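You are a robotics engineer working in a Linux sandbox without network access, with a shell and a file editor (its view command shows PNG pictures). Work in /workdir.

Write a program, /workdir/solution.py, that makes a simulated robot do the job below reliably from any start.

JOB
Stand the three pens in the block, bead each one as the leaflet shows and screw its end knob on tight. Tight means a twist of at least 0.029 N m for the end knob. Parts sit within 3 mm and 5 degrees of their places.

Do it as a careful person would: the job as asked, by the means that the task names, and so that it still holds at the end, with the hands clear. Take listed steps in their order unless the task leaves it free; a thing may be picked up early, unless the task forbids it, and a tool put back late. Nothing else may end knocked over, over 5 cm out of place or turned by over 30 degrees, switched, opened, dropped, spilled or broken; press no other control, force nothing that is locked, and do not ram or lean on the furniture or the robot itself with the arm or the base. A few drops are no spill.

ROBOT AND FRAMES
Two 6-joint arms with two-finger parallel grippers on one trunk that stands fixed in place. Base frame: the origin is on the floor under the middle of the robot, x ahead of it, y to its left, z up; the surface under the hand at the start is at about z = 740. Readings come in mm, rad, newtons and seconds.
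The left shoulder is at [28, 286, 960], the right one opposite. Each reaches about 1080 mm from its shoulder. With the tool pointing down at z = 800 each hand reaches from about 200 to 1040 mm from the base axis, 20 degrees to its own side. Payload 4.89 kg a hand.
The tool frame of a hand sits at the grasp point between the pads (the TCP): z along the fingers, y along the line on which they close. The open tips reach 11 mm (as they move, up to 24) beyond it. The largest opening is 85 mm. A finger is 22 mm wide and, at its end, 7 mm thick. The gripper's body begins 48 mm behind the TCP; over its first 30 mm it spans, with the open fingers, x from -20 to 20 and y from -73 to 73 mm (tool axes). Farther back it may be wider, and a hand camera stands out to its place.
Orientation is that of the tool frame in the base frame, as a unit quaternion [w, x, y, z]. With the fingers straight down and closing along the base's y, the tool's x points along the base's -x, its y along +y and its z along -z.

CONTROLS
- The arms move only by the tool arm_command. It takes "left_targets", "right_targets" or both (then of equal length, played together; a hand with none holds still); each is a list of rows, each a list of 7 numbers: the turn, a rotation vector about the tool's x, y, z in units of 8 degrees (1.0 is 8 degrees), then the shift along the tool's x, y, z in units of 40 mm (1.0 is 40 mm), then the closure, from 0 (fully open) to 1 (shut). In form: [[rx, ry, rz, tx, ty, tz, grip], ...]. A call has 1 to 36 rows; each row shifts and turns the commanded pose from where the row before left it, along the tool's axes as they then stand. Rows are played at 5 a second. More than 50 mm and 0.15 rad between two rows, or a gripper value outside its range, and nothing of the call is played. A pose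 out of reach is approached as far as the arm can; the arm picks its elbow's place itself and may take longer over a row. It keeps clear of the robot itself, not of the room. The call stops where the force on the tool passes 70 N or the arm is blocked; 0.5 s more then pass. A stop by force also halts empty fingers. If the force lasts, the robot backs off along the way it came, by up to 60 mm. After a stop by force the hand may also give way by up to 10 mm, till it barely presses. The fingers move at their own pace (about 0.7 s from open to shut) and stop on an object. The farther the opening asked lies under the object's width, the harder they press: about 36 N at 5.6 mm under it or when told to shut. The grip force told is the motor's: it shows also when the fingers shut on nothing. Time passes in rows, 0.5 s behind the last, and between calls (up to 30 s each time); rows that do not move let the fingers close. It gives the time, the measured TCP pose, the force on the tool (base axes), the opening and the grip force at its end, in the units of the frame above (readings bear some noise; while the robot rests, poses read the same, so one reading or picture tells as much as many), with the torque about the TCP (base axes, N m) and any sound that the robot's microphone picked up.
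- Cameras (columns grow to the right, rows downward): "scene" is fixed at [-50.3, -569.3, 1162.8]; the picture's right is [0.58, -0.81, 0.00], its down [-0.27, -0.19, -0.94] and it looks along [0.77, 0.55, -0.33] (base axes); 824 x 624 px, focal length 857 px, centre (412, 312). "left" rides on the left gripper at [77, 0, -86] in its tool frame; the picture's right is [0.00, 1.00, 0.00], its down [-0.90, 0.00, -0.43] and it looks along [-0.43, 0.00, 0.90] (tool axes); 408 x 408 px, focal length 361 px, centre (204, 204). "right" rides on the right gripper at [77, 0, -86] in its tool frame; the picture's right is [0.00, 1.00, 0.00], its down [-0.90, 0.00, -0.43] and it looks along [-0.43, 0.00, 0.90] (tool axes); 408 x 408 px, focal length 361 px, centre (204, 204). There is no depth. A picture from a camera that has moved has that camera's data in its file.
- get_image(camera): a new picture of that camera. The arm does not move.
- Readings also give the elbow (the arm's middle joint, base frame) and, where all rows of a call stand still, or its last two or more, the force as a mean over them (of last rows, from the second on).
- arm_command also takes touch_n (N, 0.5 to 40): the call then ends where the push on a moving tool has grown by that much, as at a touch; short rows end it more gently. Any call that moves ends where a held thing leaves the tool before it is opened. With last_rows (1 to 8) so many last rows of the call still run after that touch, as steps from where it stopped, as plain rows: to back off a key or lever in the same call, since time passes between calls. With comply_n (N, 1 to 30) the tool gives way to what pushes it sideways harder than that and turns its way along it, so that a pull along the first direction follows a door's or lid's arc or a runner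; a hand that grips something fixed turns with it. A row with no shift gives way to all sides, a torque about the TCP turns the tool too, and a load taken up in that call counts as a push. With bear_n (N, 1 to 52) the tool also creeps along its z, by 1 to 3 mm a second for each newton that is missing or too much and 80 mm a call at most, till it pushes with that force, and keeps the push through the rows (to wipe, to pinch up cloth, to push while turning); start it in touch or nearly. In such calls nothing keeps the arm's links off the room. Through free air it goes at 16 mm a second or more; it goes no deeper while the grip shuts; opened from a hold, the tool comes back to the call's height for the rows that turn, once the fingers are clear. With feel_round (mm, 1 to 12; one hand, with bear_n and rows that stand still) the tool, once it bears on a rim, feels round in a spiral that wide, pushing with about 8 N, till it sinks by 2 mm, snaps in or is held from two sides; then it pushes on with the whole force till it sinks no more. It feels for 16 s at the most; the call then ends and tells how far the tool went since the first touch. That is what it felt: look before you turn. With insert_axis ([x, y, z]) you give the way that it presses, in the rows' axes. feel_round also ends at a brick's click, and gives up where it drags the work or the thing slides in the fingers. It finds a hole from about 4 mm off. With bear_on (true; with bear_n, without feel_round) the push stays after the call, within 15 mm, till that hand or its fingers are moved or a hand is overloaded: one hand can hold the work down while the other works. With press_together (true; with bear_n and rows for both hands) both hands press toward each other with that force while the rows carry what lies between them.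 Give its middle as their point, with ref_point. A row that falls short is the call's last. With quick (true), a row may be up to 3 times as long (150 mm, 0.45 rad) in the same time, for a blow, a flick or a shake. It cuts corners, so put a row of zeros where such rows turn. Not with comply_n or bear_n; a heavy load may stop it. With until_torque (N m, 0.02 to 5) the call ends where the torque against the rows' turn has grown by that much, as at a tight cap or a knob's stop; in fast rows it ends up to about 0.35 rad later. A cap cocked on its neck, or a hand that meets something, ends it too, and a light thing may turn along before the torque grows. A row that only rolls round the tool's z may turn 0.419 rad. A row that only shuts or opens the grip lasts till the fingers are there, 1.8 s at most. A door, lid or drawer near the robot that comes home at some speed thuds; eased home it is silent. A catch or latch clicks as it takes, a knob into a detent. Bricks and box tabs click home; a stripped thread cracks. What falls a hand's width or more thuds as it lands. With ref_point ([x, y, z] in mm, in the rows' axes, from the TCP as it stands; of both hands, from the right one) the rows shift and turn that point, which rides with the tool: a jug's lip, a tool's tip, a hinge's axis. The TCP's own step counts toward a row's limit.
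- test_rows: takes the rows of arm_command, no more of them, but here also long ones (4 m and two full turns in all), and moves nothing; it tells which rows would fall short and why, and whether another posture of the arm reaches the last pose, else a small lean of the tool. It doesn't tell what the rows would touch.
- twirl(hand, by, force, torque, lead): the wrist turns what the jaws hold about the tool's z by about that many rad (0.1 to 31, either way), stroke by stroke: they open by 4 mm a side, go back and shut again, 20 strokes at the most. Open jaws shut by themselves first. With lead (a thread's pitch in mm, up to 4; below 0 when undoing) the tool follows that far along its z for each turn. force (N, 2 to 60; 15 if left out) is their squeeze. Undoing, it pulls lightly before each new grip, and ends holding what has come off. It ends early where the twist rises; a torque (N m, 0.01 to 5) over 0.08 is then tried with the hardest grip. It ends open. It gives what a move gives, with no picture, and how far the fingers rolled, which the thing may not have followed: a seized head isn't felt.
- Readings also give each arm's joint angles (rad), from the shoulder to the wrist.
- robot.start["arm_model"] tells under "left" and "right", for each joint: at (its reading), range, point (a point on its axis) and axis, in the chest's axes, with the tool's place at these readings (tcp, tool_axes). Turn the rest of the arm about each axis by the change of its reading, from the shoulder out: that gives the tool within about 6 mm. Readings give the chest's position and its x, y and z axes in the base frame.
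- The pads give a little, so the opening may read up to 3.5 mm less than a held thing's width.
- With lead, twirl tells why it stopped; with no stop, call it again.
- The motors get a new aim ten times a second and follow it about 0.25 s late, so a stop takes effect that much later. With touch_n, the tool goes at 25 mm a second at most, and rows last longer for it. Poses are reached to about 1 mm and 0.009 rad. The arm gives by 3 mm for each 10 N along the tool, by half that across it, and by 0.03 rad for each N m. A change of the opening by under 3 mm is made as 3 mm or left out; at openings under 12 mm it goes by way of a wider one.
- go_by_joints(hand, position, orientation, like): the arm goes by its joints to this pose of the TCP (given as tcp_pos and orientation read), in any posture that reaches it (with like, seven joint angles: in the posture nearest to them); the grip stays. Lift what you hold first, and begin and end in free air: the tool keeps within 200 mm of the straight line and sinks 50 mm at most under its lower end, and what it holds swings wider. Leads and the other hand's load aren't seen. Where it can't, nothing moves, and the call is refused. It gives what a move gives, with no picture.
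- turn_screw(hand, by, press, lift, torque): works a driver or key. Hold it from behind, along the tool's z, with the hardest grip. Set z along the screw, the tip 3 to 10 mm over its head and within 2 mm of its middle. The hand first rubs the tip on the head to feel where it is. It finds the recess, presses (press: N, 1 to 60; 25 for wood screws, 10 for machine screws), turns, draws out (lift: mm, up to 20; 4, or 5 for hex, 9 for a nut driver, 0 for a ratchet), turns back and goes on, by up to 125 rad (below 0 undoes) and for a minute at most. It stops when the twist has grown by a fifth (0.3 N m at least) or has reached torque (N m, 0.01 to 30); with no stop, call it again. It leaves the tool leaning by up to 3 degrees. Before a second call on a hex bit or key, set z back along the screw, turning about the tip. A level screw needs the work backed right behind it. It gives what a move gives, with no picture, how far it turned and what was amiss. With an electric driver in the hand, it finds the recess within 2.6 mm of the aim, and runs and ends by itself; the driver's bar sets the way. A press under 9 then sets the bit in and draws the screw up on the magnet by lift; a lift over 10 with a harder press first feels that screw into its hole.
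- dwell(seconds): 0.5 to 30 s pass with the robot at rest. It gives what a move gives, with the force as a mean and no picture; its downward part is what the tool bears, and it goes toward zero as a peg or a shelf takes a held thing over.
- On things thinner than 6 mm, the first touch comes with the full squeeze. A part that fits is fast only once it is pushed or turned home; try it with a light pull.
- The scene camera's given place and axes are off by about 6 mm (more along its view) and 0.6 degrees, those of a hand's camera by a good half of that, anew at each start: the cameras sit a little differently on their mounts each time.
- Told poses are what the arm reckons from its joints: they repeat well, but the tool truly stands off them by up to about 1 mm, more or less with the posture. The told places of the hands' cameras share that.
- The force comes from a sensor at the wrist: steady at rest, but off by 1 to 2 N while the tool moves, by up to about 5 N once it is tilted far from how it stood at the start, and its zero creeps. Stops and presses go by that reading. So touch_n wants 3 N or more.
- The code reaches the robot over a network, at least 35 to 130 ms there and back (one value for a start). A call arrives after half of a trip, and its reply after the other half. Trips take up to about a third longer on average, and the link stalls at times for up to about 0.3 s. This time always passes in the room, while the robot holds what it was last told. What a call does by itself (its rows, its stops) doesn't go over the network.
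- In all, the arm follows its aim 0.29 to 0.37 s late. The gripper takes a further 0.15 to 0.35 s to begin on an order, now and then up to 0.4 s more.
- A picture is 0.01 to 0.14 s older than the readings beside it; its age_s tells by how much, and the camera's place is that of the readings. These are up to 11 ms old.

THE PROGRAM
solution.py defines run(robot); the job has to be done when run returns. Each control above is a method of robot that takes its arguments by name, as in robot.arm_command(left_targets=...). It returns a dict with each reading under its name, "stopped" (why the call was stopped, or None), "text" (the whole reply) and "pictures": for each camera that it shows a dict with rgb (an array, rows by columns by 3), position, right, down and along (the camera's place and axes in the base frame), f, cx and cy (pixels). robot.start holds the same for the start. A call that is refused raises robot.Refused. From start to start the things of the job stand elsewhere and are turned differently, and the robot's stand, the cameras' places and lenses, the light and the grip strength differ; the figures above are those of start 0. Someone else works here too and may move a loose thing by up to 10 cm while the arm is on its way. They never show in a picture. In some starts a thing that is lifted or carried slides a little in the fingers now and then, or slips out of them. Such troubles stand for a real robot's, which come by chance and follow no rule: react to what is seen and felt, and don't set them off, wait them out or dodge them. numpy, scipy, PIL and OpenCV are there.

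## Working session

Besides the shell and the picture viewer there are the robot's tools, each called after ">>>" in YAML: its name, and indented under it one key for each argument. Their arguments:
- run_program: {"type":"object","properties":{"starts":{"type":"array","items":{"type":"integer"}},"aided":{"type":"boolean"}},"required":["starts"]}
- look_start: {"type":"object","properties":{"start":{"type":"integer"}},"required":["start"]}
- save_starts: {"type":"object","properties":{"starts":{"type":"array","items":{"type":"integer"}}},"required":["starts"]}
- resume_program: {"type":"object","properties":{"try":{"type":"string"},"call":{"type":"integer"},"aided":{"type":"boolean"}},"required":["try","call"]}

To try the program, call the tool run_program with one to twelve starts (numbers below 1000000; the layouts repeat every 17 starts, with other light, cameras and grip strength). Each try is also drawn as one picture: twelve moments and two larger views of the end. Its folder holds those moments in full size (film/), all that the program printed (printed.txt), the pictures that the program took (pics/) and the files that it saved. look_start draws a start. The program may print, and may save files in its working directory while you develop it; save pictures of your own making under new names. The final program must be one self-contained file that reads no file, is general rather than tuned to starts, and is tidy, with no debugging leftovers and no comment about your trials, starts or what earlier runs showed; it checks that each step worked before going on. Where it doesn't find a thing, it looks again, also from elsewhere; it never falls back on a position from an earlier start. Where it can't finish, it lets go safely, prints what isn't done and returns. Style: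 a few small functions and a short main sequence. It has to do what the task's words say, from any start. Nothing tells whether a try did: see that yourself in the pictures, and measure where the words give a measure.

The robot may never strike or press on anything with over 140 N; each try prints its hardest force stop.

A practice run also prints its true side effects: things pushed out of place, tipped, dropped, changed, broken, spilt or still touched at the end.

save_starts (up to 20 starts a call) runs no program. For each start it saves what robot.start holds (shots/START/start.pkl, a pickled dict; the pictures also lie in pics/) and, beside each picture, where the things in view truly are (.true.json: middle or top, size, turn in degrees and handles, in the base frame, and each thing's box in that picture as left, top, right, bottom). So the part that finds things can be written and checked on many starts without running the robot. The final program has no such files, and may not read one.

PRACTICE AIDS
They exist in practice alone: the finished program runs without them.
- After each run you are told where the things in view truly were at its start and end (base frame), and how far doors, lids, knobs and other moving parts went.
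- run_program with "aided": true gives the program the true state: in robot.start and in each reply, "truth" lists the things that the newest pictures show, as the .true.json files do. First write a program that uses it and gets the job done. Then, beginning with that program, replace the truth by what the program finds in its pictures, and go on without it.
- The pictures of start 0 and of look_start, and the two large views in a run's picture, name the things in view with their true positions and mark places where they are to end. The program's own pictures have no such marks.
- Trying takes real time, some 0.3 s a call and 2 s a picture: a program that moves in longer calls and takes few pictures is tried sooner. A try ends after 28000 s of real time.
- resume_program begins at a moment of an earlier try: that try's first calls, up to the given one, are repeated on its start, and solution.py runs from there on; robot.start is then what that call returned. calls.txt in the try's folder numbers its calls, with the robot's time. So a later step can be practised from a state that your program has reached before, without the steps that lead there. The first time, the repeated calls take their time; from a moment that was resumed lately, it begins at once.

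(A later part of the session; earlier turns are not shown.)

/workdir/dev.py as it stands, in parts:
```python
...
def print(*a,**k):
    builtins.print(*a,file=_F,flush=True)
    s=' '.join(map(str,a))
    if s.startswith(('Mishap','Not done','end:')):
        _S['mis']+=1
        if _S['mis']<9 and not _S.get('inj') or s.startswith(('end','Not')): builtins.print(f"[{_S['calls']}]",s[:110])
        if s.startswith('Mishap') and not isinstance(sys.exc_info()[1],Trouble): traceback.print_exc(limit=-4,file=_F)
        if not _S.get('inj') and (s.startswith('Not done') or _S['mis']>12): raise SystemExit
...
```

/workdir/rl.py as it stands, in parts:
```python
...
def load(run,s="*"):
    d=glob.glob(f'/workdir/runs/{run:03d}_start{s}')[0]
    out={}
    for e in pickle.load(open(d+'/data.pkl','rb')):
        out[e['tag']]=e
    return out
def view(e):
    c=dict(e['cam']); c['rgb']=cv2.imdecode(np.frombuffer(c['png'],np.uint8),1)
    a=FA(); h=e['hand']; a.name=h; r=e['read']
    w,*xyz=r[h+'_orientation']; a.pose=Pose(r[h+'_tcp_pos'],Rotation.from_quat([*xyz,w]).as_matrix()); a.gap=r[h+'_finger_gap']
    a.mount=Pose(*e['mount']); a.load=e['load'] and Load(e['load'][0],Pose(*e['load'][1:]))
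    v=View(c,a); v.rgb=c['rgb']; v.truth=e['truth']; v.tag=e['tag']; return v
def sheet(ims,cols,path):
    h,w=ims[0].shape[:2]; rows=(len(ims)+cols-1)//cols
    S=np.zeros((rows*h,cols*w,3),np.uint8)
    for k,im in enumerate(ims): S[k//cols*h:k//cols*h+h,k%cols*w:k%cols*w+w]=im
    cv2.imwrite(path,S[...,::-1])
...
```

```bash
cd /workdir && cat src/e_job.py
```

```text
# ---------------------------------------------------------------- getting one's bearings

def overview(scene):
    """Pictures of the whole table from high up."""
    views, swing = [], (0, 1, -1)[scene.mishaps % 3]
    for arm, columns in zip(scene.arms, ((290, 50), (-300, -90))):
        scene.call(arm).release(WIDE)
        for y, (x, tilt) in zip(np.repeat(columns, 2), ((520, -20), (750, -5), (750, -5), (520, -20))):
            axes = attitude(30 * swing, tilt)
            scene.travel(arm, Pose((x, y + 50 * swing, TABLE + 5) - axes @ (EYE + 400 * SIGHT), axes))
            views.append(arm.snap())
    return views


def study_block(scene, arm, earlier):
    """Look at the empty block from all round, to learn the camera's mount and just where the holes are."""
    views = []
    outward = scene.call(arm).outward(scene.block.p)
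    first = outward - 150 + (bearing(scene.block.y) - outward + 150) % 45
    for k, spin in enumerate(np.arange(first, outward + 150, 45)):
        if found := scene.viewpoint(arm, scene.block.p, spin, 215, tilt=(12, -12)[(k + scene.mishaps) % 2]):
            scene.travel(arm, found[1])
            views.append(arm.snap())
    own = views + [view for view in earlier if view.arm is arm]
    return calibrate(arm, own, calibrate(arm, own, scene.block)), views


def follow_block(scene, arm, views, rough):
    """Keep track of the block, which slides easily."""
    scene.block = measure_block(views, rough.moved(arm.offset)).moved(-arm.offset)


def sight_pens(scene, views):
    """Find the pens that still lie, most likely in the rack beside the first."""
    scene.lying = {}
    for colour in LEAFLET:
        if colour not in scene.standing:
            usual = [*scene.cradles.values(), *scene.lying.values(), scene.block][0](PEN_GRASP * UP)
            scene.lying[colour] = sight_pen(views, colour, scene.odds(f"{colour} pen", PLAN, usual))
    scene.cradles = scene.cradles or {colour: pen.moved(3 * UP) for colour, pen in scene.lying.items()}


def survey(scene):
    """Find the block, the mat, the pens that still lie and the loose parts."""
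    views = overview(scene)
    scene.mat = find_mat(views)
    if scene.cradles:
        rough = trace_block(views, scene.block)
        arm = scene.call(nearest_arm(scene, rough.p + 100 * UP, scene.arms[1]))
        follow_block(scene, arm, scene.look_around(arm, rough.p, 260), rough)
    else:
        scene.block = find_block(views)
        mat_corners = scene.mat(BLOCK_SHAPE.points / BLOCK_SIZE * MAT_SIZE)
        scene.back = np.vstack([scene.block(BLOCK_SHAPE.points), mat_corners])[:, 0].max() + 25
        (right, some), (left, more) = (study_block(scene, arm, views) for arm in scene.arms[::-1])
        scene.block, scene.arms[0].offset = heart_side(views + some + more, right), left.p - right.p
        scene.mat = find_mat(views)
    sight_pens(scene, views)
    scene.notice(views)


# ---------------------------------------------------------------- taking and putting down

def open_width(kind):
    return SHAPES[kind].width + 12 if kind in SHAPES else BARREL_SHAPE.width + 8


def take(scene, arm, kind, pose, tool):
    """Close the fingers on the part or pen at this pose with the given grasp."""
    scene.travel(arm, tool.moved(45 * UP))
    arm.grip(open_width(kind))
    view = arm.snap()
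    if kind in SHAPES:
        there, width = part_shows([view], kind, pose), SHAPES[kind].width
    else:
        there, width = barrel_shows(view, pose, kind.split()[0]), BARREL_SHAPE.width
    if not there:
        raise Trouble(f"the {kind} has moved")
    if arm.feel(tool, 4) and arm.pose.p[2] > tool.p[2] + 2.5:
        raise Trouble(f"the fingers touched something on the way to the {kind}")
    arm.grip(0)
    if not width - 2.5 < arm.gap < width + 4:
        arm.release(open_width(kind))
        raise Trouble(f"the fingers did not close on the {kind}")
    held = arm.pose.inverse() @ pose
    arm.load = Load(kind, Pose(held.p * (1, 0, 1) if kind in SHAPES else held.p, held.axes))


def check_grip(arm, view):
    """Make sure that a bead or knob still sits in the fingers as it was taken."""
    kind, held = arm.load
    if abs(slippage(view, SHAPES[kind], view.tool @ held)) > 2:
        raise Trouble(f"the {kind} part has slid in the fingers")


def righting_tilt(kind, held):
    """The hand's tilt that brings a part held like this nearest to upright, and how far it then still leans."""
    tilts = np.arange(-58, 37, 2.)
    upward = -np.sin(np.radians(tilts)) * held.z[0] - np.cos(np.radians(tilts)) * held.z[2]
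    upward = upward if kind == KNOB else abs(upward)
    return tilts[upward.argmax()], np.degrees(np.arccos(min(1, upward.max())))


def resting_place(scene, arm, taker):
    """A tool pose that rests the held part on the mat within the taker's reach, as upright as the hand can turn it."""
    kind, held = arm.load
    spots = scene.mat(grid(*(np.linspace(-1, 1, 11) * (size / 2 - 28) for size in MAT_SIZE[:2]), 8).reshape(-1, 3))
    spots = [spot for spot in spots[np.argsort(-scene.room(spots))]
             if scene.can_visit(taker, Pose(spot + 25 * unit(spot - taker.shoulder), attitude(0)))][:30]
    for share, spot, spin in product((1, .8, .5, 0), spots, (0, 45, -45, 90, -90, 135, -135)):
        axes = attitude(arm.outward(spot) + spin, share * righting_tilt(kind, held)[0])
        tool = Pose(spot - axes @ held.p, axes)
        if scene.can_visit(arm, tool) and scene.clearance(tool, open_width(kind))[0] > 2:
            return tool.moved(-min(1, scene.clearance(tool, arm.gap)[1]) * UP)
    raise Trouble(f"there is no free spot for the {kind} part")


def set_down(scene, arm, taker):
    """Put a held part on the mat, or a held pen back into the rack."""
    kind, held = arm.load
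    tool = resting_place(scene, arm, taker) if kind in SHAPES else scene.cradles[kind.split()[0]] @ held.inverse()
    scene.travel(arm, tool.moved(25 * UP))
    arm.go(tool.moved(10 * UP))
    arm.feel(tool.moved(-6 * UP), 1.2)
    arm.lift(1)
    arm.release(open_width(kind))
    arm.lift(30)
    if kind in SHAPES:
        scene.remember(kind, tool(held.p))


def withdraw(scene):
    """Put down what is held, let go and park both hands, the one that came from above first."""
    for arm in sorted(scene.arms, key=lambda arm: slant(-arm.aim.z)):
        if arm.load and arm.gap > 6:
            arm.go(scene.overhead(arm, arm.aim))
            set_down(scene, scene.call(arm), arm)
        arm.release(max(arm.opening, min(WIDE, arm.gap + 14)))
        if slant(-arm.aim.z) > 45 and arm.reaches(back := arm.aim.moved(-70 * arm.aim.z)):
            arm.go(back)
        scene.park(arm)


# ---------------------------------------------------------------- pens

CLEAR_OF_PEN = 28.                               # the opening with which fingers pass by a standing pen's barrel


def pen_placement(scene, arm, colour, held):
    """The best tool pose in which a pen held like this stands in its hole, or None."""
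    options = []
    for short, spin in product((4, 10, 16), range(0, 360, 15)):
        tool = Pose(scene.seat(colour, arm) + short * UP, turn(spin * UP)) @ held.inverse()
        if scene.can_visit(arm, tool) and min(scene.clearance(tool, CLEAR_OF_PEN)) > 2:
            options.append((short + abs(arm.posture(tool).spin - arm.outward(tool.p)) / 20, tool))
    return cheapest(options)


def pen_grasp(scene, arm, colour, pen):
    """A grasp, slanted toward the tip, for standing a lying pen up; else one to bring it to the rack; else None."""
    options, far_end = [], max(pen.p, pen(PEN_LENGTH * UP), key=lambda end: end[0])
    for place, tilt, flip in product((PEN_GRASP, 62, 70, 44, 32, 20), (30, 25, 40, 20, 0, -20), (0, 180)):
        axes = turn((slant(pen.z) - 90) * pen.y) @ attitude(bearing(pen.z), -tilt) @ turn(flip * UP)
        tool = Pose(pen(place * UP) - 17 * axes[:, 2], axes)
        shortfall = max(0, 1 - scene.clearance(tool, open_width("pen"))[1])
        tool = tool.moved(shortfall * UP)
        room, held = scene.clearance(tool, open_width("pen"), but=far_end)[0], tool.inverse() @ pen
        if shortfall < 7 and room > -4 and scene.can_visit(arm, tool):
            if shortfall < 2 and room > 0 and tilt > 0 and pen_placement(scene, arm, colour, held):
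                return tool
            if scene.can_visit(arm, scene.cradles[colour] @ held.inverse()):
                options.append((shortfall + 2 * max(0, 5 - room) + abs(place - PEN_GRASP) / 20, tool))
    return cheapest(options)


def fetch_pen(scene, colour):
    """Lift a lying pen; returns the arm that holds it."""
    scene.filled.discard(colour)
    middle, cradle = scene.lying.pop(colour)(BARREL_MIDDLE), scene.cradles[colour]
    for arm in sorted(scene.arms, key=lambda arm: np.linalg.norm(middle - arm.shoulder)):
        scene.call(arm).release(WIDE)
        with scene.seeking(f"{colour} pen", middle):
            pen = measure_pen(scene.look_around(arm, middle, 220), colour, middle)
        if np.linalg.norm(pen(BARREL_MIDDLE) - cradle(BARREL_MIDDLE)) < 8 and abs(pen.z @ cradle.z) > .99:
            scene.cradles[colour] = pen
        if tool := pen_grasp(scene, arm, colour, pen):
            take(scene, arm, f"{colour} pen", pen, tool)
            arm.lift(30)
            return arm
    raise Trouble(f"neither hand can take the {colour} pen")


def hover_pen(scene, arm, colour, height):
    """Hold the pen this high over its hole and see how it sits. Returns the tool pose that seats it and the view."""
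    if not (tool := pen_placement(scene, arm, colour, arm.load.pose)):
        raise Trouble(f"the {colour} pen can't be stood up from this grasp")
    scene.travel(arm, tool.moved((DEPTH + height) * UP))
    view = arm.snap()
    if abs(slide := pen_slide(view, arm.pose @ arm.load.pose)) > 3:
        arm.load = arm.load._replace(pose=arm.load.pose @ Pose(-slide * UP))
    if not barrel_shows(view, arm.pose @ arm.load.pose, colour):
        raise Trouble(f"the {colour} pen is no longer in the fingers")
    return tool, view


def stand_pen(scene, colour):
    arm = fetch_pen(scene, colour)
    hover_pen(scene, arm, colour, 45)
    tool, view = hover_pen(scene, arm, colour, 12)
    hole = scene.seat(colour, arm) + DEPTH * UP
    if (pixel := hole_pixel(view, hole)) is None or np.linalg.norm(pixel - view.project(hole)) > 7:
        raise Trouble(f"the hole for the {colour} pen is not where it was")
    arm.feel(tool, 3, force=8)
    if (arm.pose @ arm.load.pose).p[2] > BLOCK_TOP - 3:
        raise Trouble(f"the {colour} pen does not go into its hole")
    scene.filled.add(colour)
    arm.release(open_width("pen"))
    arm.grip(CLEAR_OF_PEN)
    arm.go(scene.overhead(arm, arm.aim))


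def look_at_pen(scene, arm, colour):
    """Pictures of a standing pen's top from three sides."""
    views = scene.look_around(scene.call(arm), scene.seat(colour, arm) + PEN_LENGTH * UP, 146)
    follow_block(scene, arm, views, scene.block)
    return views


def check_pen(scene, colour):
    if not scene.cradles:
        raise Trouble("the table is not surveyed")
    scene.filled.add(colour)
    arm = min(scene.arms, key=lambda arm: np.linalg.norm(arm.aim.p - scene.seat(colour)))
    arm = nearest_arm(scene, scene.seat(colour) + PEN_LENGTH * UP, arm)
    measure_rod(look_at_pen(scene, arm, colour), scene.seat(colour, arm), COLLAR)
    scene.standing[colour] = []


# ---------------------------------------------------------------- beads and knobs

NUDGES = np.array([0 * X, X, -X, Y, -Y, 0 * X, 2 * X, -2 * X, X + Y, -X - Y, X - Y, Y - X])


def nearest_arm(scene, place, wanted):
    """The wanted arm if it can work at this place, else the other."""
    reach = Pose(place + 15 * unit(place - wanted.shoulder), attitude(wanted.outward(place)))
    return wanted if scene.can_visit(wanted, reach) else scene.other(wanted)


def worker_for(scene, colour):
    return nearest_arm(scene, scene.seat(colour) + PEN_LENGTH * UP, scene.arms[1])


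def part_grasp(scene, arm, kind, part):
    """The best grasp of a loose part, or None: with room to spare first of all, then from straight above."""
    shape, options = SHAPES[kind], []
    upright = slant(part.z) < 25
    depth = TIP + 1.5 - (part.p[2] - part(shape.points)[:, 2].min())
    for tilt, spin, offset in product((0, 20, -20), np.arange(0, 360, 15), (0, 3, -3, 6, -6)):
        axes = attitude(bearing(part.x if upright else part.z) + spin, tilt)
        tool = Pose(part.p - axes @ (offset, 0, depth), axes)
        if not scene.can_visit(arm, tool):
            continue
        room, height = scene.clearance(tool, open_width(kind), but=part.p)
        tool = tool.moved(max(0, 1.2 - height) * UP)
        if room < -6 or tool.local(part.p)[2] > TIP - 2.8:
            continue
        cost = max(0, 8 - room) + max(0, 1.2 - height) + abs(arm.posture(tool).spin - arm.outward(tool.p) - 100) / 200
        if upright:
            cost += 1.5 * abs(offset) + 4 * (shape is HEXAGON and spin % 60 != 30)
        else:
            righting, leaning_still = righting_tilt(kind, tool.inverse() @ part)
            cost += leaning_still + 2 * abs(offset - 6 * np.sign(righting))
        options.append(((max(0, -room), abs(tilt), cost), tool))
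    return cheapest(options)


def locate(scene, kind, wanted):
    """Find a loose part of this kind at close range; returns the arm that saw it and its pose."""
    for _ in range(4):
        if not scene.loose[kind]:
            break
        place = scene.loose[kind][0][1]
        arm = scene.call(nearest_arm(scene, place, wanted))
        arm.release(WIDE)
        with suppress(Trouble), scene.seeking(kind, place):
            views = scene.look_around(arm, place, 170)
            scene.notice(views)
            near = [seen for _, seen in scene.loose[kind] if np.linalg.norm(seen - place) < 25]
            part = measure_part(views, kind, (near or [place])[0])
            scene.remember(kind, part.p)
            return arm, part
        scene.forget(kind, place)
    raise Trouble(f"no loose {kind} part is found")


def fetch_part(scene, worker, kind):
    """Get an upright part into the worker's hand, first standing it up or handing it over where that is needed."""
    for round_ in range(7):
        looker, part = locate(scene, kind, worker)
        for arm in (looker, scene.other(looker)):
            if tool := part_grasp(scene, arm, kind, part):
                break
        else:
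            raise Trouble(f"there is no room to take the {kind} part")
        take(scene, scene.call(arm), kind, part, tool)
        scene.forget(kind, part.p)
        arm.lift(30)
        if arm is worker and slant(-arm.load.pose.z) < 6 + round_ and abs(arm.load.pose.p[0]) < 2:
            return
        set_down(scene, arm, worker)
    raise Trouble(f"the {kind} part will not stand upright")


def peck(arm, pen, mouth, depth):
    """Lower a point of the held part along the rod till it touches. Tells how far below the rod's top it came."""
    axes = attitude(arm.outward(pen.p) + 140)
    top = Pose(pen(PEN_LENGTH * UP) - axes @ mouth, axes)
    above = top.moved(8 * UP)
    arm.go(arm.aim.moved(max(0, above.p[2] - arm.aim.p[2]) * UP), above, top.moved(5 * UP))
    arm.feel(top.moved(-depth * pen.z), 1.5)
    return top.p[2] - arm.pose.p[2]


def thread_part(scene, colour, kind):
    """Lower a bead or knob over the pen's rod, and let go of it there."""
    arm = worker_for(scene, colour)
    fetch_part(scene, arm, kind)
    mouth = arm.load.pose.p + SHAPES[kind].height / 2 * UP
    for _ in range(2):
        views = look_at_pen(scene, arm, colour)
        check_grip(arm, views[-1])
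        pen = measure_rod(views, scene.seat(colour, arm), stack_height(scene.standing[colour]))
        depth, enough, nudges = 16, 10, 1.3 * NUDGES[:5]
        if kind == KNOB:                         # it goes on only a little deeper than where its rim meets the rod
            depth, enough, nudges = 8, max(-2, peck(arm, pen, mouth + 2.6 * Y, 4)) + 2, .6 * NUDGES
        for nudge in nudges:
            if peck(arm, pen, mouth + nudge, depth) > enough:
                arm.release(open_width(kind))
                return arm.go(scene.overhead(arm, arm.aim))
        arm.lift(12)
    raise Trouble(f"the {kind} part does not go onto the {colour} pen")


def part_on_pen(scene, arm, colour, kind):
    """Where this part is seen on top of the pen's other beads."""
    below = [part for part in scene.standing[colour] if part != kind]
    place = scene.seat(colour, arm) + (stack_height(below) + SHAPES[kind].height / 2) * UP
    part = measure_part(look_at_pen(scene, arm, colour), kind, place, upright=True)
    if abs(part.p - place).max() > 6:
        raise Trouble(f"the {kind} part does not sit on the {colour} pen")
    return part


def check_part(scene, colour, kind):
    part_on_pen(scene, worker_for(scene, colour), colour, kind)
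    scene.standing[colour].append(kind)


# ---------------------------------------------------------------- screwing

def barrel_hold(scene, colour):
    """The arm that turns this pen's knob, and the roomiest pose in which the other holds the barrel."""
    options, top = [], scene.seat(colour) + (PEN_LENGTH + 20) * UP
    for worker, side, skew in product(scene.arms, (90, -90), (0, 8, -8, 16, -16)):
        helper, axes = scene.other(worker), attitude(bearing(scene.block.x) + side + skew, 56)
        hold = Pose(scene.seat(colour, helper) + 59 * UP - 17 * axes[:, 2], axes)
        stroke = [Pose(top, attitude(worker.outward(top) + spin)) for spin in range(-140, 141, 40)]
        if (all(scene.can_visit(worker, tool) for tool in stroke)
                and scene.can_visit(helper, hold) and scene.can_visit(helper, hold.moved(-70 * hold.z))):
            holding = helper.posture(hold)
            gap = min(20, *(arms_apart(worker.posture(tool), holding) for tool in stroke))
            if gap > 0:
                gap = min(gap, scene.passage(worker, stroke[-1], holding)[1] - 20)
                options.append((gap - abs(skew) / 3 + 5 * (worker is worker_for(scene, colour)), worker, hold))
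    if not options:
        raise Trouble(f"no hand can hold the {colour} pen while the other turns")
    return max(options, key=lambda option: option[0])[1:]


def turn_tight(arm):
    """Turn the held knob stroke by stroke until it bears well over the twist asked. Ends with open fingers."""
    first = arm.posture(arm.pose).spin

    def turned():
        return first - arm.posture(arm.pose).spin
    for _ in range(20):
        free = arm.twist
        resisted = arm.roll(260, until_torque=1.7 * TIGHT)
        last = min(turned() + 45, 285)
        while resisted and turned() < last and arm.twist - free < 3 * TIGHT:
            arm.roll(6)
        strained = arm.twist
        arm.release(22)
        if resisted and strained - arm.twist > 2 * TIGHT:
            return
        arm.roll(-turned())
        arm.grip(0)
        if arm.gap < 9:
            raise Trouble("the knob is no longer in the fingers")
    raise Trouble("the knob does not come tight")


def screw_knob(scene, colour):
    worker, hold = barrel_hold(scene, colour)
    knob = part_on_pen(scene, worker, colour, KNOB)
    helper = scene.call(scene.other(worker))
    helper.grip(CLEAR_OF_PEN)
    scene.travel(helper, hold.moved(-70 * hold.z))
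    if helper.feel(hold, 5, force=6):
        raise Trouble(f"the fingers touched something on the way to the {colour} pen")
    tool = Pose(knob.p + 19.5 * UP, attitude(worker.outward(knob.p) + 140))
    worker.go(*scene.passage(worker, tool, helper.posture(hold))[0][1:])
    take(scene, worker, KNOB, knob, tool)
    worker.load = None
    worker.go(worker.aim.moved((scene.seat(colour, worker) - knob.p) * (1, 1, 0)))
    helper.grip(0)
    if abs(helper.gap - BARREL_SHAPE.width) > 2.5:
        raise Trouble(f"the fingers did not close on the {colour} pen")
    turn_tight(worker)
    scene.tight.add(colour)
    withdraw(scene)


def check_knob(scene, colour):
    if colour not in scene.tight:
        raise Trouble(f"the {colour} pen's knob is not tight")
    part_on_pen(scene, worker_for(scene, colour), colour, KNOB)


# ---------------------------------------------------------------- the job

def achieve(scene, step, check, *what):
    """Do a step and check it. After a mishap, clear the hands, look at everything anew and try again."""
    for round_ in range(10):
        try:
            if round_:
                withdraw(scene)
                with suppress(Trouble):
                    check(scene, *what)
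                    return True
            if round_ or not scene.cradles:
                survey(scene)
            step(scene, *what)
            check(scene, *what)
            return True
        except Exception as mishap:
            scene.mishaps += 1
            print(f"Mishap: {mishap}")
    return False


def steps():
    """The job in the leaflet's order, as (words, step, check, pen colour, ...)."""
    for colour in LEAFLET:
        yield f"stand the {colour} pen in the block", stand_pen, check_pen, colour
    for layer, (colour, beads) in product(range(3), LEAFLET.items()):
        yield f"thread the {beads[layer]} bead on the {colour} pen", thread_part, check_part, colour, beads[layer]
    for colour in LEAFLET:
        yield f"put a knob on the {colour} pen", thread_part, check_part, colour, KNOB
        yield f"screw the {colour} pen's knob tight", screw_knob, check_knob, colour


def run(robot):
    scene, given_up = Scene(robot), set()
    for words, step, check, colour, *part in steps():
        if colour in given_up or not achieve(scene, step, check, colour, *part):
            given_up.add(colour)
            print(f"Not done: {words}.")
    with suppress(Trouble, robot.Refused):
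        withdraw(scene)
        for arm in scene.arms:
            arm.go(arm.start)
```

```bash
cd /workdir && cat ms.sh; sh ms.sh 028 | head -120; cat inj2.py; cat dev.py; cat rl.py
```

```text
for d in runs/$1_start*; do echo == $d; grep -E "Mishap|Not done" $d/log.txt | grep -v "Mishap: left the tool" | grep -vE "Not done: (put|screw)" | sed 's/Mishap:* //; s/INJECT drop/DROP/; s/ P(.*//' | cut -c1-60 | uniq -c | sed 's/^ *//; s/^1 //' | tr '\n' '|'; echo; done
== runs/028_start1
DROP white|2 the yellow part has slid in the fingers|DROP orange|DROP pink|DROP blue|2 there is no room to take the blue part|the fingers touched something on the way to the blue|there is no room to take the blue part|Not done: thread the blue bead on the black pen.|DROP black|Not done: thread the green bead on the black pen.|DROP brass|INJECT shove 60|DROP brass|
== runs/028_start11
DROP orange|the orange has moved|DROP pink|DROP blue|2 the blue has moved|no loose blue part is found|the blue has moved|Not done: thread the blue bead on the black pen.|DROP black|Not done: thread the green bead on the black pen.|the brass part will not stand upright|DROP brass|
== runs/028_start16
the orange part does not go onto the black pen|DROP teal|DROP blue|4 no loose blue part is found|Not done: thread the blue bead on the black pen.|DROP black|Not done: thread the green bead on the black pen.|DROP brass|
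== runs/028_start5
DROP white|DROP yellow|DROP orange|DROP pink|DROP teal|4 no loose teal part is found|Not done: thread the teal bead on the teal pen.|DROP blue|DROP purple|Not done: thread the black bead on the teal pen.|DROP green|4 the fingers did not close on the green|Not done: thread the green bead on the black pen.|the brass part has slid in the fingers|
== runs/028_start9
INJECT shove 60|the hole for the teal pen is not where it was|DROP white|4 no loose white part is found|Not done: thread the white bead on the pink pen.|DROP yellow|Not done: thread the pink bead on the pink pen.|DROP blue|Not done: thread the purple bead on the pink pen.|DROP black|DROP green|2 DROP brass|
# ---- injected part drops and a shifted block
_I=dict(done=0,rng=None,armed=False,n=0)
_S['inj']=1
_play=Arm.play
def _p(s,path,**o):
    rng=_I['rng']
    if _I['armed'] and s.load and s.load.kind in SHAPES and len(path)>8 and not o and path[-1].p[2]>880:
        _I['armed']=False
        k=rng.integers(len(path)//2,len(path)-1)
        _play(s,path[:k]); s.grip(30); s.grip(0)
        print('Mishap INJECT drop',s.load.kind,_fmt(s.pose@s.load.pose))
        raise Trouble('left the tool')
    return _play(s,path,**o)
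Arm.play=_p
def _shove(scene):
    b=scene.block; best=None
    for sg,arm,dist in product((1,-1),scene.arms,(60,45,30)):
        d=sg*b.y; tool=Pose(b(35*X)-d*62-2*UP,attitude(bearing(d),30))
        ok=scene.can_visit(arm,tool) and scene.can_visit(arm,tool.moved(d*dist)) and min(scene.clearance(tool,0))>0
        f,scene.filled,scene.block=scene.filled,set(),b.moved(900*Y)
        pts=b(grid(np.linspace(-95,95,9),[-35,0,35],-42).reshape(-1,3))+d*dist
        ok=ok and scene.room(pts,fixed=True).min()>5 and (scene.ground(pts,8)==TABLE).all()
        scene.filled,scene.block=f,b
        if ok and (best is None or dist>best[0]): best=(dist,arm,tool,d)
    if best:
        dist,arm,tool,d=best
        scene.call(arm); arm.go(scene.overhead(arm,arm.aim)); arm.grip(0); arm.go(scene.overhead(arm,tool),tool)
        arm.feel(tool.moved(d*dist),4,force=25); arm.go(arm.aim.moved(-d*15)); arm.go(scene.overhead(arm,arm.aim))
    print('Mishap INJECT shove',best and best[0])
_ach=achieve
def achieve(scene,step,check,*what):
    if _I['rng'] is None:
        _I['rng']=np.random.default_rng(int(scene.arms[0].start.p.sum()*10)); _I['at']=_I['rng'].choice([2,5,9,14,99,99,99,99])
    _I['n']+=1
    if _I['n']==_I['at']: _shove(scene)
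    _I['armed']=_I['rng'].random()<.45
    return _ach(scene,step,check,*what)
# ---- development hooks
import pickle, functools, traceback, time, builtins, sys
_S=dict(n=0,truth={},log=[],clock=0,scene=None,calls=0,mis=0)
_F=open('log.txt','w')
def print(*a,**k):
    builtins.print(*a,file=_F,flush=True)
    s=' '.join(map(str,a))
    if s.startswith(('Mishap','Not done','end:')):
        _S['mis']+=1
        if _S['mis']<9 and not _S.get('inj') or s.startswith(('end','Not')): builtins.print(f"[{_S['calls']}]",s[:110])
        if s.startswith('Mishap') and not isinstance(sys.exc_info()[1],Trouble): traceback.print_exc(limit=-4,file=_F)
        if not _S.get('inj') and (s.startswith('Not done') or _S['mis']>12): raise SystemExit
def _fmt(x):
    if isinstance(x,Pose): return f"P({np.round(x.p,1).tolist()} sl{slant(x.z):.1f} b{bearing(x.z):.0f})"
    if isinstance(x,Arm): return x.name[0].upper()
    if isinstance(x,np.ndarray): return str(np.round(x,1).tolist()) if x.size<7 else '[..]'
    if isinstance(x,(tuple,list)): return '('+','.join(_fmt(y) for y in x[:4] if not isinstance(y,View))+')'
    if isinstance(x,(float,np.floating)): return f'{x:.3f}'
    if isinstance(x,(Scene,View)): return ''
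    return str(x)
def _truth(p):
    T=_S['truth'].get('last')
    if not T: return ''
    t=min(T,key=lambda t:np.linalg.norm(np.array(t['centre'])-p))
    return f" true {t['name']} d{np.round(p-t['centre'],1).tolist()} T{t['tilt']}"
def _wrap(name,before=False):
    f=globals()[name]
    @functools.wraps(f)
    def g(*a,**k):
        if before: print(f"[{_S['calls']} t{_S['clock']:.0f} pic{_S['n']}] {name}",' '.join(map(_fmt,a)))
        _S['qs']=[]
        try: r=f(*a,**k)
        except Trouble as e:
            if not before: print(f"  [{_S['calls']} pic{_S['n']}] !{name}: {e} q{max(_S['qs'][1:] or [0]):.2f}")
            raise
        if not before:
            x=_truth(r.p) if name=='measure_part' else _truth(r(67.5*UP)) if name in('measure_pen','measure_rod') else ''
            if name=='measure_rod': x=' top '+_fmt(r(135*UP))+x
            if name=='presence': x=' '+a[1]+str(len(a[0]))
            if name=='check_grip': x=' '+_fmt(a[0].load.pose)
            q=f" q{max(_S['qs'][name=='measure_part':]):.2f}" if _S['qs'] else ''
            print(f"  [pic{_S['n']}] {name} {_fmt(r)}{q}{x}")
        return r
    if name=='part_shows':
        def g(*a):
            r=f(*a); print(f"  [pic{_S['n']}] shows {a[1]} {len(a[0])} {r} q{_S['qs'][-1]:.2f}"); return r
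    globals()[name]=g
_hp=hole_pixel
def hole_pixel(view,place):
    r=_hp(view,place)
    if view.arm.load: print('  hole residual',None if r is None else np.round(r-view.project(place),1))
    return r
_fo=fit_outline
def fit_outline(*a,**k):
    r=_fo(*a,**k); _S.setdefault('qs',[]).append(r[1]); return r
for _n in('stand_pen','thread_part','screw_knob','set_down','survey','take','turn_tight','withdraw'): _wrap(_n,True)
for _n in('measure_part','measure_pen','measure_rod','find_block','find_mat','heart_side','measure_block','trace_block','barrel_shows','pen_slide','sight_pen','part_shows','peck','slippage','check_grip','barrel_hold'): _wrap(_n)
class _Robot:
    def __init__(s,r): s.r=r; s.start=r.start; s.Refused=r.Refused; s.last=r.start
    def get_image(s,camera):
        r=s.r.get_image(camera=camera); _S['calls']+=1; _S['n']+=1
        if 'truth' in r: _S['truth']['last']=r['truth']
        c=dict(r['pictures'][camera]); c['png']=cv2.imencode('.png',c.pop('rgb'))[1].tobytes()
        arm=[a for a in _S['scene'].arms if a.name==camera][0]
        _S['log'].append(dict(cam=c,hand=camera,tag=_S['n'],truth=r.get('truth'),mount=(arm.mount.p,arm.mount.axes),load=arm.load and (arm.load.kind,arm.load.pose.p,arm.load.pose.axes),
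            read={k:v for k,v in s.last.items() if k not in('pictures','truth','text')}))
        if arm.load and r.get('truth'):
            q=arm.pose@arm.load.pose; ispen=arm.load.kind not in SHAPES; m=q(67.5*UP) if ispen else q.p
            t=min(r['truth'],key=lambda t:np.linalg.norm(np.array(t['centre'])-m)); d=(t['centre']-m)@arm.pose.axes
            if np.linalg.norm(d)>2.8 or abs((t['tilt']-slant(q.z)+90)%180-90)>5.5: print(f"  [pic{_S['n']}] HELD {t['name']} off{np.round(d,1).tolist()} T{t['tilt']} exp{slant(q.z):.0f} gap{arm.gap}")
        return r
    def _call(s,name,**k):
        r=getattr(s.r,name)(**k); _S['calls']+=1; _S['clock']=r['clock']; s.last=r
        h='left' if 'left_targets' in k else 'right'
        extra=[l.replace('stopped in row ','').replace(' hand): the','')[:60] for l in r['text'].split('\n') if l and not l.startswith(('left','right','clock','chest','stops so far'))]
        if extra or _S.get('loud'):
            print(f"    <{_S['calls']}> {h[0]} {r[h+'_tcp_pos']} F{r[h+'_ft_force']} Tz{r[h+'_ft_torque'][2]} g{r[h+'_finger_gap']} j{r[h+'_joint angles'][6]}",*extra)
        return r
    def arm_command(s,**k): return s._call('arm_command',**k)
_init=Scene.__init__
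def _si(s,robot): _init(s,robot); _S['scene']=s
Scene.__init__=_si
_tg=turn_tight
def turn_tight(*a,**k):
    _S['loud']=1
    try: return _tg(*a,**k)
    finally: _S['loud']=0
_go=Arm.go
def _g(s,*stops):
    a0=s.aim
    try: return _go(s,*stops)
    except Trouble as e:
        print('   GO',s.name,'from',_fmt(a0),'to',_fmt(stops[-1]),'at',_fmt(s.pose),'rot',np.round(rotation_vector(s.pose.axes@stops[-1].axes.T),1),'J',s.robot.last[s.name+'_joint angles']); raise
Arm.go=_g
_run=run
def run(robot):
    t=time.process_time()
    try: _run(_Robot(robot))
    except BaseException: traceback.print_exc(limit=-2,file=_F)
    pickle.dump(_S['log'],open('data.pkl','wb'))
    print('end: clock',_S['clock'],'calls',_S['calls'],'pics',_S['n'],'cpu %.0f'%(time.process_time()-t),'tight',len(_S['scene'].tight))
import pickle,cv2,numpy as np,glob
from core import *
class FA: pass
def load(run,s="*"):
    d=glob.glob(f'/workdir/runs/{run:03d}_start{s}')[0]
    out={}
    for e in pickle.load(open(d+'/data.pkl','rb')):
        out[e['tag']]=e
    return out
def view(e):
    c=dict(e['cam']); c['rgb']=cv2.imdecode(np.frombuffer(c['png'],np.uint8),1)
    a=FA(); h=e['hand']; a.name=h; r=e['read']
    w,*xyz=r[h+'_orientation']; a.pose=Pose(r[h+'_tcp_pos'],Rotation.from_quat([*xyz,w]).as_matrix()); a.gap=r[h+'_finger_gap']
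    a.mount=Pose(*e['mount']); a.load=e['load'] and Load(e['load'][0],Pose(*e['load'][1:]))
    v=View(c,a); v.rgb=c['rgb']; v.truth=e['truth']; v.tag=e['tag']; return v
def sheet(ims,cols,path):
    h,w=ims[0].shape[:2]; rows=(len(ims)+cols-1)//cols
    S=np.zeros((rows*h,cols*w,3),np.uint8)
    for k,im in enumerate(ims): S[k//cols*h:k//cols*h+h,k%cols*w:k%cols*w+w]=im
    cv2.imwrite(path,S[...,::-1])
def crop(v,c,r,z,pts=()):
    c=np.array(c,float); M=np.array([[z,0,z*(r-c[0])],[0,z,z*(r-c[1])]])
    im=cv2.warpAffine(v.rgb,M,(int(2*r*z),)*2,flags=cv2.INTER_CUBIC)
    for p in pts: cv2.circle(im,tuple(np.round(z*(p-c+r)).astype(int)),1,(255,0,0),-1)
    cv2.putText(im,str(v.tag),(3,14),0,.5,(255,255,0),1)
    return im
```

```bash
cd /workdir && grep -n -B22 -A3 "did not close on the green" runs/028_start5/log.txt | sed -n 1,75p | cut -c1-200
```

```text
367-  [pic340] shows green 3 True q0.73
368-  [pic340] measure_part P([749.4, -137.6, 756.8] sl1.8 b-117) q0.78 true hexagon bead d[0.4, 0.4, 1.8] T180
369-[1099 t2481 pic340] take  R green P([749.4, -137.6, 756.8] sl1.8 b-117) P([749.4, -137.6, 775.1] sl180.0 b0)
370-  [pic341] shows green 1 True q0.90
371-    <1107> r [724.4, -1.6, 905.0] F[-0.9, -0.1, 0.0] Tz-0.01 g30.4 j1.381 heard: thud
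372-Mishap INJECT drop green P([724.6, -2.0, 886.0] sl1.9 b44)
373-NoneType: None
374-   GO right from P([749.7, -137.6, 805.3] sl179.9 b160) to P([718.3, 30.5, 929.0] sl180.0 b0) at P([724.4, -1.6, 905.0] sl179.9 b-118) rot [-0.1  0.1 47.8] J [0.391, 0.78, 0.0, 1.087, 1.866, 1.574
375-Mishap: left the tool
376-[1108 t2502 pic341] withdraw 
377-  [pic344] measure_block P([759.9, 93.2, 788.1] sl0.0 b0) q0.31
378-  [pic344] shows green 3 False q0.18
379-  [1117 pic344] !measure_part: the green part is not where it seemed to be q0.24
380-[1117 t2524 pic344] survey 
381-  [pic352] find_mat P([658.0, -162.0, 748.0] sl0.0 b0)
382-  [pic352] trace_block P([759.9, 93.2, 788.1] sl0.0 b0)
383-  [pic355] measure_block P([759.9, 93.2, 788.1] sl0.0 b0) q0.47
384-[1146 t2579 pic355] thread_part  black green
385-  [pic358] shows green 3 True q0.63
386-  [pic358] measure_part P([669.3, 13.3, 750.3] sl89.2 b-40) q0.72 true hexagon bead d[-0.7, 0.3, 1.3] T90
387-[1154 t2603 pic358] take  R green P([669.3, 13.3, 750.3] sl89.2 b-40) P([666.7, 7.8, 765.8] sl180.0 b0)
388-  [pic359] shows green 1 True q0.72
389:Mishap: the fingers did not close on the green
390-[1160 t2616 pic359] withdraw 
391-  [pic362] measure_block P([759.9, 93.2, 788.1] sl0.0 b0) q0.39
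392-  [pic362] shows green 3 False q0.20
393-  [1171 pic362] !measure_part: the green part is not where it seemed to be q0.27
394-[1171 t2641 pic362] survey 
395-  [pic370] find_mat P([658.0, -162.0, 748.0] sl0.0 b0)
396-  [pic370] trace_block P([759.9, 93.2, 788.1] sl0.0 b0)
397-  [pic373] measure_block P([759.9, 93.2, 788.1] sl0.0 b0) q0.48
398-[1197 t2691 pic373] thread_part  black green
399-  [pic376] shows green 3 True q0.74
400-  [pic376] measure_part P([669.2, 11.3, 750.2] sl90.0 b157) q0.80 true hexagon bead d[-0.8, 0.3, 1.2] T90
401-[1205 t2714 pic376] take  R green P([669.2, 11.3, 750.2] sl90.0 b157) P([668.0, 8.5, 765.7] sl180.0 b0)
402-  [pic377] shows green 1 True q0.93
403:Mishap: the fingers did not close on the green
404-[1211 t2728 pic377] withdraw 
405-  [pic380] measure_block P([759.9, 93.2, 788.1] sl0.0 b0) q0.30
406-  [pic380] shows green 3 False q0.21
407-  [1221 pic380] !measure_part: the green part is not where it seemed to be q0.24
408-[1221 t2752 pic380] survey 
409-  [pic388] find_mat P([658.0, -162.0, 748.0] sl0.0 b0)
410-  [pic388] trace_block P([759.9, 93.2, 788.1] sl0.0 b0)
411-  [pic391] measure_block P([759.9, 93.2, 788.1] sl0.0 b0) q0.51
412-[1247 t2802 pic391] thread_part  black green
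413-  [pic394] shows green 3 True q0.60
414-  [pic394] measure_part P([670.0, 11.0, 750.2] sl89.4 b158) q0.70 true hexagon bead d[0.0, 1.0, 1.2] T90
415-[1255 t2825 pic394] take  R green P([670.0, 11.0, 750.2] sl89.4 b158) P([668.9, 8.2, 765.6] sl180.0 b0)
416-  [pic395] shows green 1 True q0.90
417:Mishap: the fingers did not close on the green
418-[1261 t2839 pic395] withdraw 
419-  [pic398] measure_block P([759.9, 93.2, 788.1] sl0.0 b0) q0.35
420-  [pic398] shows green 3 False q0.17
421-  [1270 pic398] !measure_part: the green part is not where it seemed to be q0.25
422-[1270 t2861 pic398] survey 
423-  [pic406] find_mat P([658.0, -162.0, 748.0] sl0.0 b0)
424-  [pic406] trace_block P([759.9, 93.2, 788.1] sl0.0 b0)
425-  [pic409] measure_block P([759.9, 93.2, 788.1] sl0.0 b0) q0.44
426-[1296 t2912 pic409] thread_part  black green
427-  [pic412] shows green 3 True q0.67
428-  [pic412] measure_part P([670.7, 10.8, 750.1] sl89.7 b159) q0.73 true hexagon bead d[-0.3, 0.8, 1.1] T90
429-[1304 t2935 pic412] take  R green P([670.7, 10.8, 750.1] sl89.7 b159) P([669.6, 8.0, 765.6] sl180.0 b0)
430-  [pic413] shows green 1 True q0.89
431:Mishap: the fingers did not close on the green
432-Not done: thread the green bead on the black pen.
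433-[1310 t2949 pic413] thread_part  pink brass
434-  [pic416] shows brass 3 True q0.86
```

```bash
cd /workdir && for s in 9 16; do echo ==== $s; awk '/INJECT drop (white|blue)/{f=1} f{print; n++} n>40{exit}' runs/028_start$s/log.txt | cut -c1-180; done; echo ==== 11;  awk '/INJECT drop blue/{f=1} f{print; n++} n>60{exit}' runs/028_start11/log.txt | cut -c1-180; ls runs/028_start9
```

```text
==== 9
Mishap INJECT drop white P([721.5, -106.8, 899.5] sl0.1 b58)
NoneType: None
   GO right from P([686.6, -379.4, 804.6] sl179.9 b162) to P([725.0, -80.8, 927.8] sl180.0 b0) at P([721.4, -106.4, 917.8] sl179.8 b-38) rot [-0.2 -0.2 15.9] J [0.26, 0.639, 0.0, 1
Mishap: left the tool
[212 t478 pic71] withdraw 
  [pic74] measure_block P([665.0, -79.9, 787.0] sl0.0 b0) q0.41
  [pic74] shows white 3 False q0.10
  [223 pic74] !measure_part: the white part is not where it seemed to be q0.12
[223 t502 pic74] survey 
  [pic82] find_mat P([606.0, -312.0, 748.0] sl0.0 b0)
  [pic82] trace_block P([665.0, -79.9, 787.0] sl0.0 b0)
  [pic85] measure_block P([665.0, -79.9, 787.0] sl0.0 b0) q0.52
[249 t554 pic85] thread_part  pink white
  [pic88] shows white 3 False q0.25
  [257 pic88] !measure_part: the white part is not where it seemed to be q0.45
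Mishap: no loose white part is found
[257 t577 pic88] withdraw 
  [pic91] measure_block P([665.0, -79.9, 787.0] sl0.0 b0) q0.40
  [pic91] shows white 3 False q0.14
  [266 pic91] !measure_part: the white part is not where it seemed to be q0.16
[266 t599 pic91] survey 
  [pic99] find_mat P([606.0, -312.0, 748.0] sl0.0 b0)
  [pic99] trace_block P([665.0, -79.9, 787.0] sl0.0 b0)
  [pic102] measure_block P([665.0, -79.9, 787.0] sl0.0 b0) q0.51
[293 t650 pic102] thread_part  pink white
Mishap: no loose white part is found
[293 t650 pic102] withdraw 
  [pic105] measure_block P([665.0, -79.9, 787.0] sl0.0 b0) q0.41
  [pic105] shows white 3 False q0.14
  [302 pic105] !measure_part: the white part is not where it seemed to be q0.16
[302 t674 pic105] survey 
  [pic113] find_mat P([606.0, -312.0, 748.0] sl0.0 b0)
  [pic113] trace_block P([665.0, -79.9, 787.0] sl0.0 b0)
  [pic116] measure_block P([665.0, -79.9, 787.0] sl0.0 b0) q0.54
[329 t725 pic116] thread_part  pink white
Mishap: no loose white part is found
[329 t725 pic116] withdraw 
  [pic119] measure_block P([665.0, -79.9, 787.0] sl0.0 b0) q0.43
  [pic119] shows white 3 False q0.13
  [338 pic119] !measure_part: the white part is not where it seemed to be q0.14
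[338 t749 pic119] survey 
==== 16
Mishap INJECT drop blue P([708.1, -124.0, 885.3] sl2.4 b50)
NoneType: None
   GO right from P([741.3, -181.9, 803.5] sl180.0 b-173) to P([692.0, -95.9, 927.9] sl180.0 b0) at P([708.0, -123.9, 903.8] sl179.9 b-110) rot [-0.1  0.1 72.2] J [0.239, 0.609, 0.0
Mishap: left the tool
[506 t1170 pic157] withdraw 
  [pic160] measure_block P([753.5, -56.3, 787.0] sl0.0 b0) q0.30
  [pic160] shows blue 3 False q0.15
  [515 pic160] !measure_part: the blue part is not where it seemed to be q0.16
[515 t1191 pic160] survey 
  [pic168] find_mat P([724.0, -266.0, 748.0] sl0.0 b0)
  [pic168] trace_block P([753.5, -56.3, 787.0] sl0.0 b0)
  [pic171] measure_block P([753.5, -56.3, 787.0] sl0.0 b0) q0.39
[541 t1241 pic171] thread_part  black blue
Mishap: no loose blue part is found
[541 t1241 pic171] withdraw 
  [pic174] measure_block P([753.5, -56.3, 787.0] sl0.0 b0) q0.40
  [pic174] shows blue 3 False q0.13
  [551 pic174] !measure_part: the blue part is not where it seemed to be q0.17
[551 t1266 pic174] survey 
  [pic182] find_mat P([724.0, -266.0, 748.0] sl0.0 b0)
  [pic182] trace_block P([753.5, -56.3, 787.0] sl0.0 b0)
  [pic185] measure_block P([753.5, -56.3, 787.0] sl0.0 b0) q0.40
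[577 t1315 pic185] thread_part  black blue
Mishap: no loose blue part is found
[577 t1315 pic185] withdraw 
  [pic188] measure_block P([753.5, -56.3, 787.0] sl0.0 b0) q0.33
  [pic188] shows blue 3 False q0.15
  [586 pic188] !measure_part: the blue part is not where it seemed to be q0.17
[586 t1338 pic188] survey 
  [pic196] find_mat P([724.0, -266.0, 748.0] sl0.0 b0)
  [pic196] trace_block P([753.5, -56.3, 787.0] sl0.0 b0)
  [pic199] measure_block P([753.5, -56.3, 787.0] sl0.0 b0) q0.40
[612 t1386 pic199] thread_part  black blue
Mishap: no loose blue part is found
[612 t1386 pic199] withdraw 
  [pic202] measure_block P([753.5, -56.3, 787.0] sl0.0 b0) q0.40
  [pic202] shows blue 3 False q0.14
  [623 pic202] !measure_part: the blue part is not where it seemed to be q0.15
[623 t1412 pic202] survey 
  [pic210] find_mat P([724.0, -266.0, 748.0] sl0.0 b0)
  [pic210] trace_block P([753.5, -56.3, 787.0] sl0.0 b0)
==== 11
Mishap INJECT drop blue P([776.1, -64.1, 900.4] sl3.1 b9)
NoneType: None
   GO right from P([762.3, -277.5, 804.3] sl179.9 b-175) to P([777.8, -47.0, 928.7] sl180.0 b0) at P([776.0, -64.1, 918.9] sl179.7 b-43) rot [-0.3 -0.2 15.5] J [0.295, 0.808, 0.0, 
Mishap: left the tool
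[541 t1234 pic171] withdraw 
  [pic174] measure_block P([730.1, -69.1, 787.9] sl0.0 b0) q0.25
  [pic174] shows blue 3 False q0.23
  [552 pic174] !measure_part: the blue part is not where it seemed to be q0.25
[552 t1258 pic174] survey 
  [pic182] find_mat P([682.0, -314.0, 748.0] sl0.0 b0)
  [pic182] trace_block P([730.1, -69.1, 787.9] sl0.0 b0)
  [pic185] measure_block P([730.1, -69.1, 787.9] sl0.0 b0) q0.37
[578 t1308 pic185] thread_part  black blue
  [pic188] shows blue 3 True q0.70
  [pic188] measure_part P([757.6, -53.7, 795.3] sl1.5 b-30) q0.74 true small bead d[0.6, -0.7, 1.3] T180
[586 t1331 pic188] take  R blue P([757.6, -53.7, 795.3] sl1.5 b-30) P([757.6, -53.7, 813.7] sl180.0 b0)
  [pic189] shows blue 1 False q0.00
Mishap: the blue has moved
[589 t1338 pic189] withdraw 
  [pic192] measure_block P([730.1, -69.1, 787.9] sl0.0 b0) q0.28
  [pic192] shows blue 3 False q0.18
  [599 pic192] !measure_part: the blue part is not where it seemed to be q0.21
[599 t1361 pic192] survey 
  [pic200] find_mat P([682.0, -314.0, 748.0] sl0.0 b0)
  [pic200] trace_block P([730.1, -69.1, 787.9] sl0.0 b0)
  [pic203] measure_block P([730.1, -69.1, 787.9] sl0.0 b0) q0.50
[625 t1409 pic203] thread_part  black blue
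  [pic206] shows blue 3 True q0.74
  [pic206] measure_part P([757.4, -53.8, 795.2] sl3.0 b-170) q0.76 true small bead d[0.4, -0.8, 1.2] T180
[632 t1431 pic206] take  R blue P([757.4, -53.8, 795.2] sl3.0 b-170) P([757.4, -53.8, 813.5] sl180.0 b0)
  [pic207] shows blue 1 False q0.25
Mishap: the blue has moved
[635 t1438 pic207] withdraw 
  [pic210] measure_block P([730.1, -69.1, 787.9] sl0.0 b0) q0.27
  [pic210] shows blue 3 False q0.18
  [644 pic210] !measure_part: the blue part is not where it seemed to be q0.19
[644 t1460 pic210] survey 
  [pic218] find_mat P([682.0, -314.0, 748.0] sl0.0 b0)
  [pic218] trace_block P([730.1, -69.1, 787.9] sl0.0 b0)
  [pic221] measure_block P([730.1, -69.1, 787.9] sl0.0 b0) q0.39
[671 t1510 pic221] thread_part  black blue
  [pic224] shows blue 3 False q0.60
  [678 pic224] !measure_part: the blue part is not where it seemed to be q0.63
Mishap: no loose blue part is found
[678 t1531 pic224] withdraw 
  [pic227] measure_block P([730.1, -69.1, 787.9] sl0.0 b0) q0.23
  [pic227] shows blue 3 False q0.20
  [689 pic227] !measure_part: the blue part is not where it seemed to be q0.23
[689 t1556 pic227] survey 
  [pic235] find_mat P([682.0, -314.0, 748.0] sl0.0 b0)
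  [pic235] trace_block P([730.1, -69.1, 787.9] sl0.0 b0)
  [pic238] measure_block P([730.1, -69.1, 787.9] sl0.0 b0) q0.36
[717 t1607 pic238] thread_part  black blue
  [pic241] shows blue 3 True q0.76
  [pic241] measure_part P([757.4, -53.8, 794.9] sl0.0 b0) q0.80 true small bead d[0.4, -0.8, 0.9] T180
[725 t1630 pic241] take  R blue P([757.4, -53.8, 794.9] sl0.0 b0) P([757.4, -53.8, 813.4] sl180.0 b0)
  [pic242] shows blue 1 False q0.00
Mishap: the blue has moved
Not done: thread the blue bead on the black pen.
[728 t1637 pic242] thread_part  pink purple
  [pic245] shows purple 3 True q0.82
calls.txt
data.pkl
film
film.png
log.txt
pics
printed.txt
solution.py
```

```bash
cd /workdir && cat > t20.py <<'E'
from rl import *
for s,rng in ((9,range(72,86)),(16,range(158,172))):
    L=load(28,s); seen={}
    for k in rng:
        for t in L[k]['truth'] or []:
            if 'bead' in t['name']: seen.setdefault((t['name'],tuple(np.round(t['centre']).astype(int).tolist())),[]).append(k)
    print(s)
    for k,v in seen.items(): print('  ',k,v)
L=load(28,11)
sheet([view(L[k]).rgb for k in (189,207,242)],3,'v/a.png')
E
python t20.py
```

```text
9
   ('beadable pen', (725, -65, 814)) [72, 73, 74, 75, 76, 77, 78, 79, 80, 81, 82, 83, 84, 85]
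   ('small bead', (822, -667, 748)) [72, 73, 74, 75, 76, 77, 78, 79, 80, 81, 82, 83, 84, 85]
   ('large bead', (498, -197, 757)) [72, 73, 74, 75, 76, 77, 78, 79, 80, 81, 82, 83, 84, 85]
   ('hexagon bead', (615, -376, 755)) [72, 73, 74, 75, 76, 77, 78, 79, 80, 81, 82, 83, 84, 85]
   ('beadable pen', (665, -78, 814)) [72, 73, 74, 75, 76, 77, 78, 79, 80, 81, 82, 83, 84, 85]
   ('hexagon bead', (699, -220, 755)) [72, 73, 74, 75, 76, 77, 78, 79, 80, 81, 82, 83, 84, 85]
   ('large bead', (632, -313, 757)) [72, 73, 74, 75, 76, 77, 78, 79, 80, 81, 82, 83, 84, 85]
   ('small bead', (478, -328, 755)) [72, 73, 74, 75, 76, 77, 78, 79, 80, 81, 82, 83, 84, 85]
   ('beadable pen', (604, -92, 814)) [72, 73, 74, 75, 76, 77, 78, 79, 80, 81, 82, 83, 84, 85]
   ('large bead', (543, -351, 757)) [72, 73, 74, 75, 76, 77, 78, 79, 80, 81, 82, 83, 84, 85]
   ('small bead', (551, -231, 755)) [72, 73, 74, 75, 76, 77, 78, 79, 80, 81, 82, 83, 84, 85]
   ('hexagon bead', (692, -318, 755)) [72, 73, 74, 75, 76, 77, 78, 79, 80, 81, 82, 83, 84, 85]
16
   ('beadable pen', (809, -31, 814)) [158, 159, 160, 161, 162, 163, 164, 165, 166, 167, 168, 169, 170, 171]
   ('small bead', (809, -31, 836)) [158, 159, 160, 161, 162, 163, 164, 165, 166, 167, 168, 169, 170, 171]
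   ('large bead', (809, -31, 852)) [158, 159, 160, 161, 162, 163, 164, 165, 166, 167, 168, 169, 170, 171]
   ('hexagon bead', (728, -331, 755)) [158, 159, 160, 161, 162, 163, 164, 165, 166, 167, 168, 169, 170, 171]
   ('beadable pen', (752, -57, 814)) [158, 159, 160, 161, 162, 163, 164, 165, 166, 167, 168, 169, 170, 171]
   ('hexagon bead', (753, -57, 836)) [158, 159, 160, 161, 162, 163, 164, 165, 166, 167, 168, 169, 170, 171]
   ('large bead', (752, -57, 852)) [158, 159, 160, 161, 162, 163, 164, 165, 166, 167, 168, 169, 170, 171]
   ('small bead', (690, -268, 755)) [158, 159, 160, 161, 162, 163, 164, 165, 166, 167, 168, 169, 170, 171]
   ('beadable pen', (696, -85, 814)) [158, 159, 160, 161, 162, 163, 164, 165, 166, 167, 168, 169, 170, 171]
   ('large bead', (696, -86, 838)) [158, 159, 160, 161, 162, 163, 164, 165, 166, 167, 168, 169, 170, 171]
   ('small bead', (889, -547, 747)) [158, 159, 160, 161, 162, 163, 164, 165, 166, 167, 168, 169, 170, 171]
   ('hexagon bead', (784, -322, 755)) [158, 159, 160, 161, 162, 163, 164, 165, 166, 167, 168, 169, 170, 171]
```

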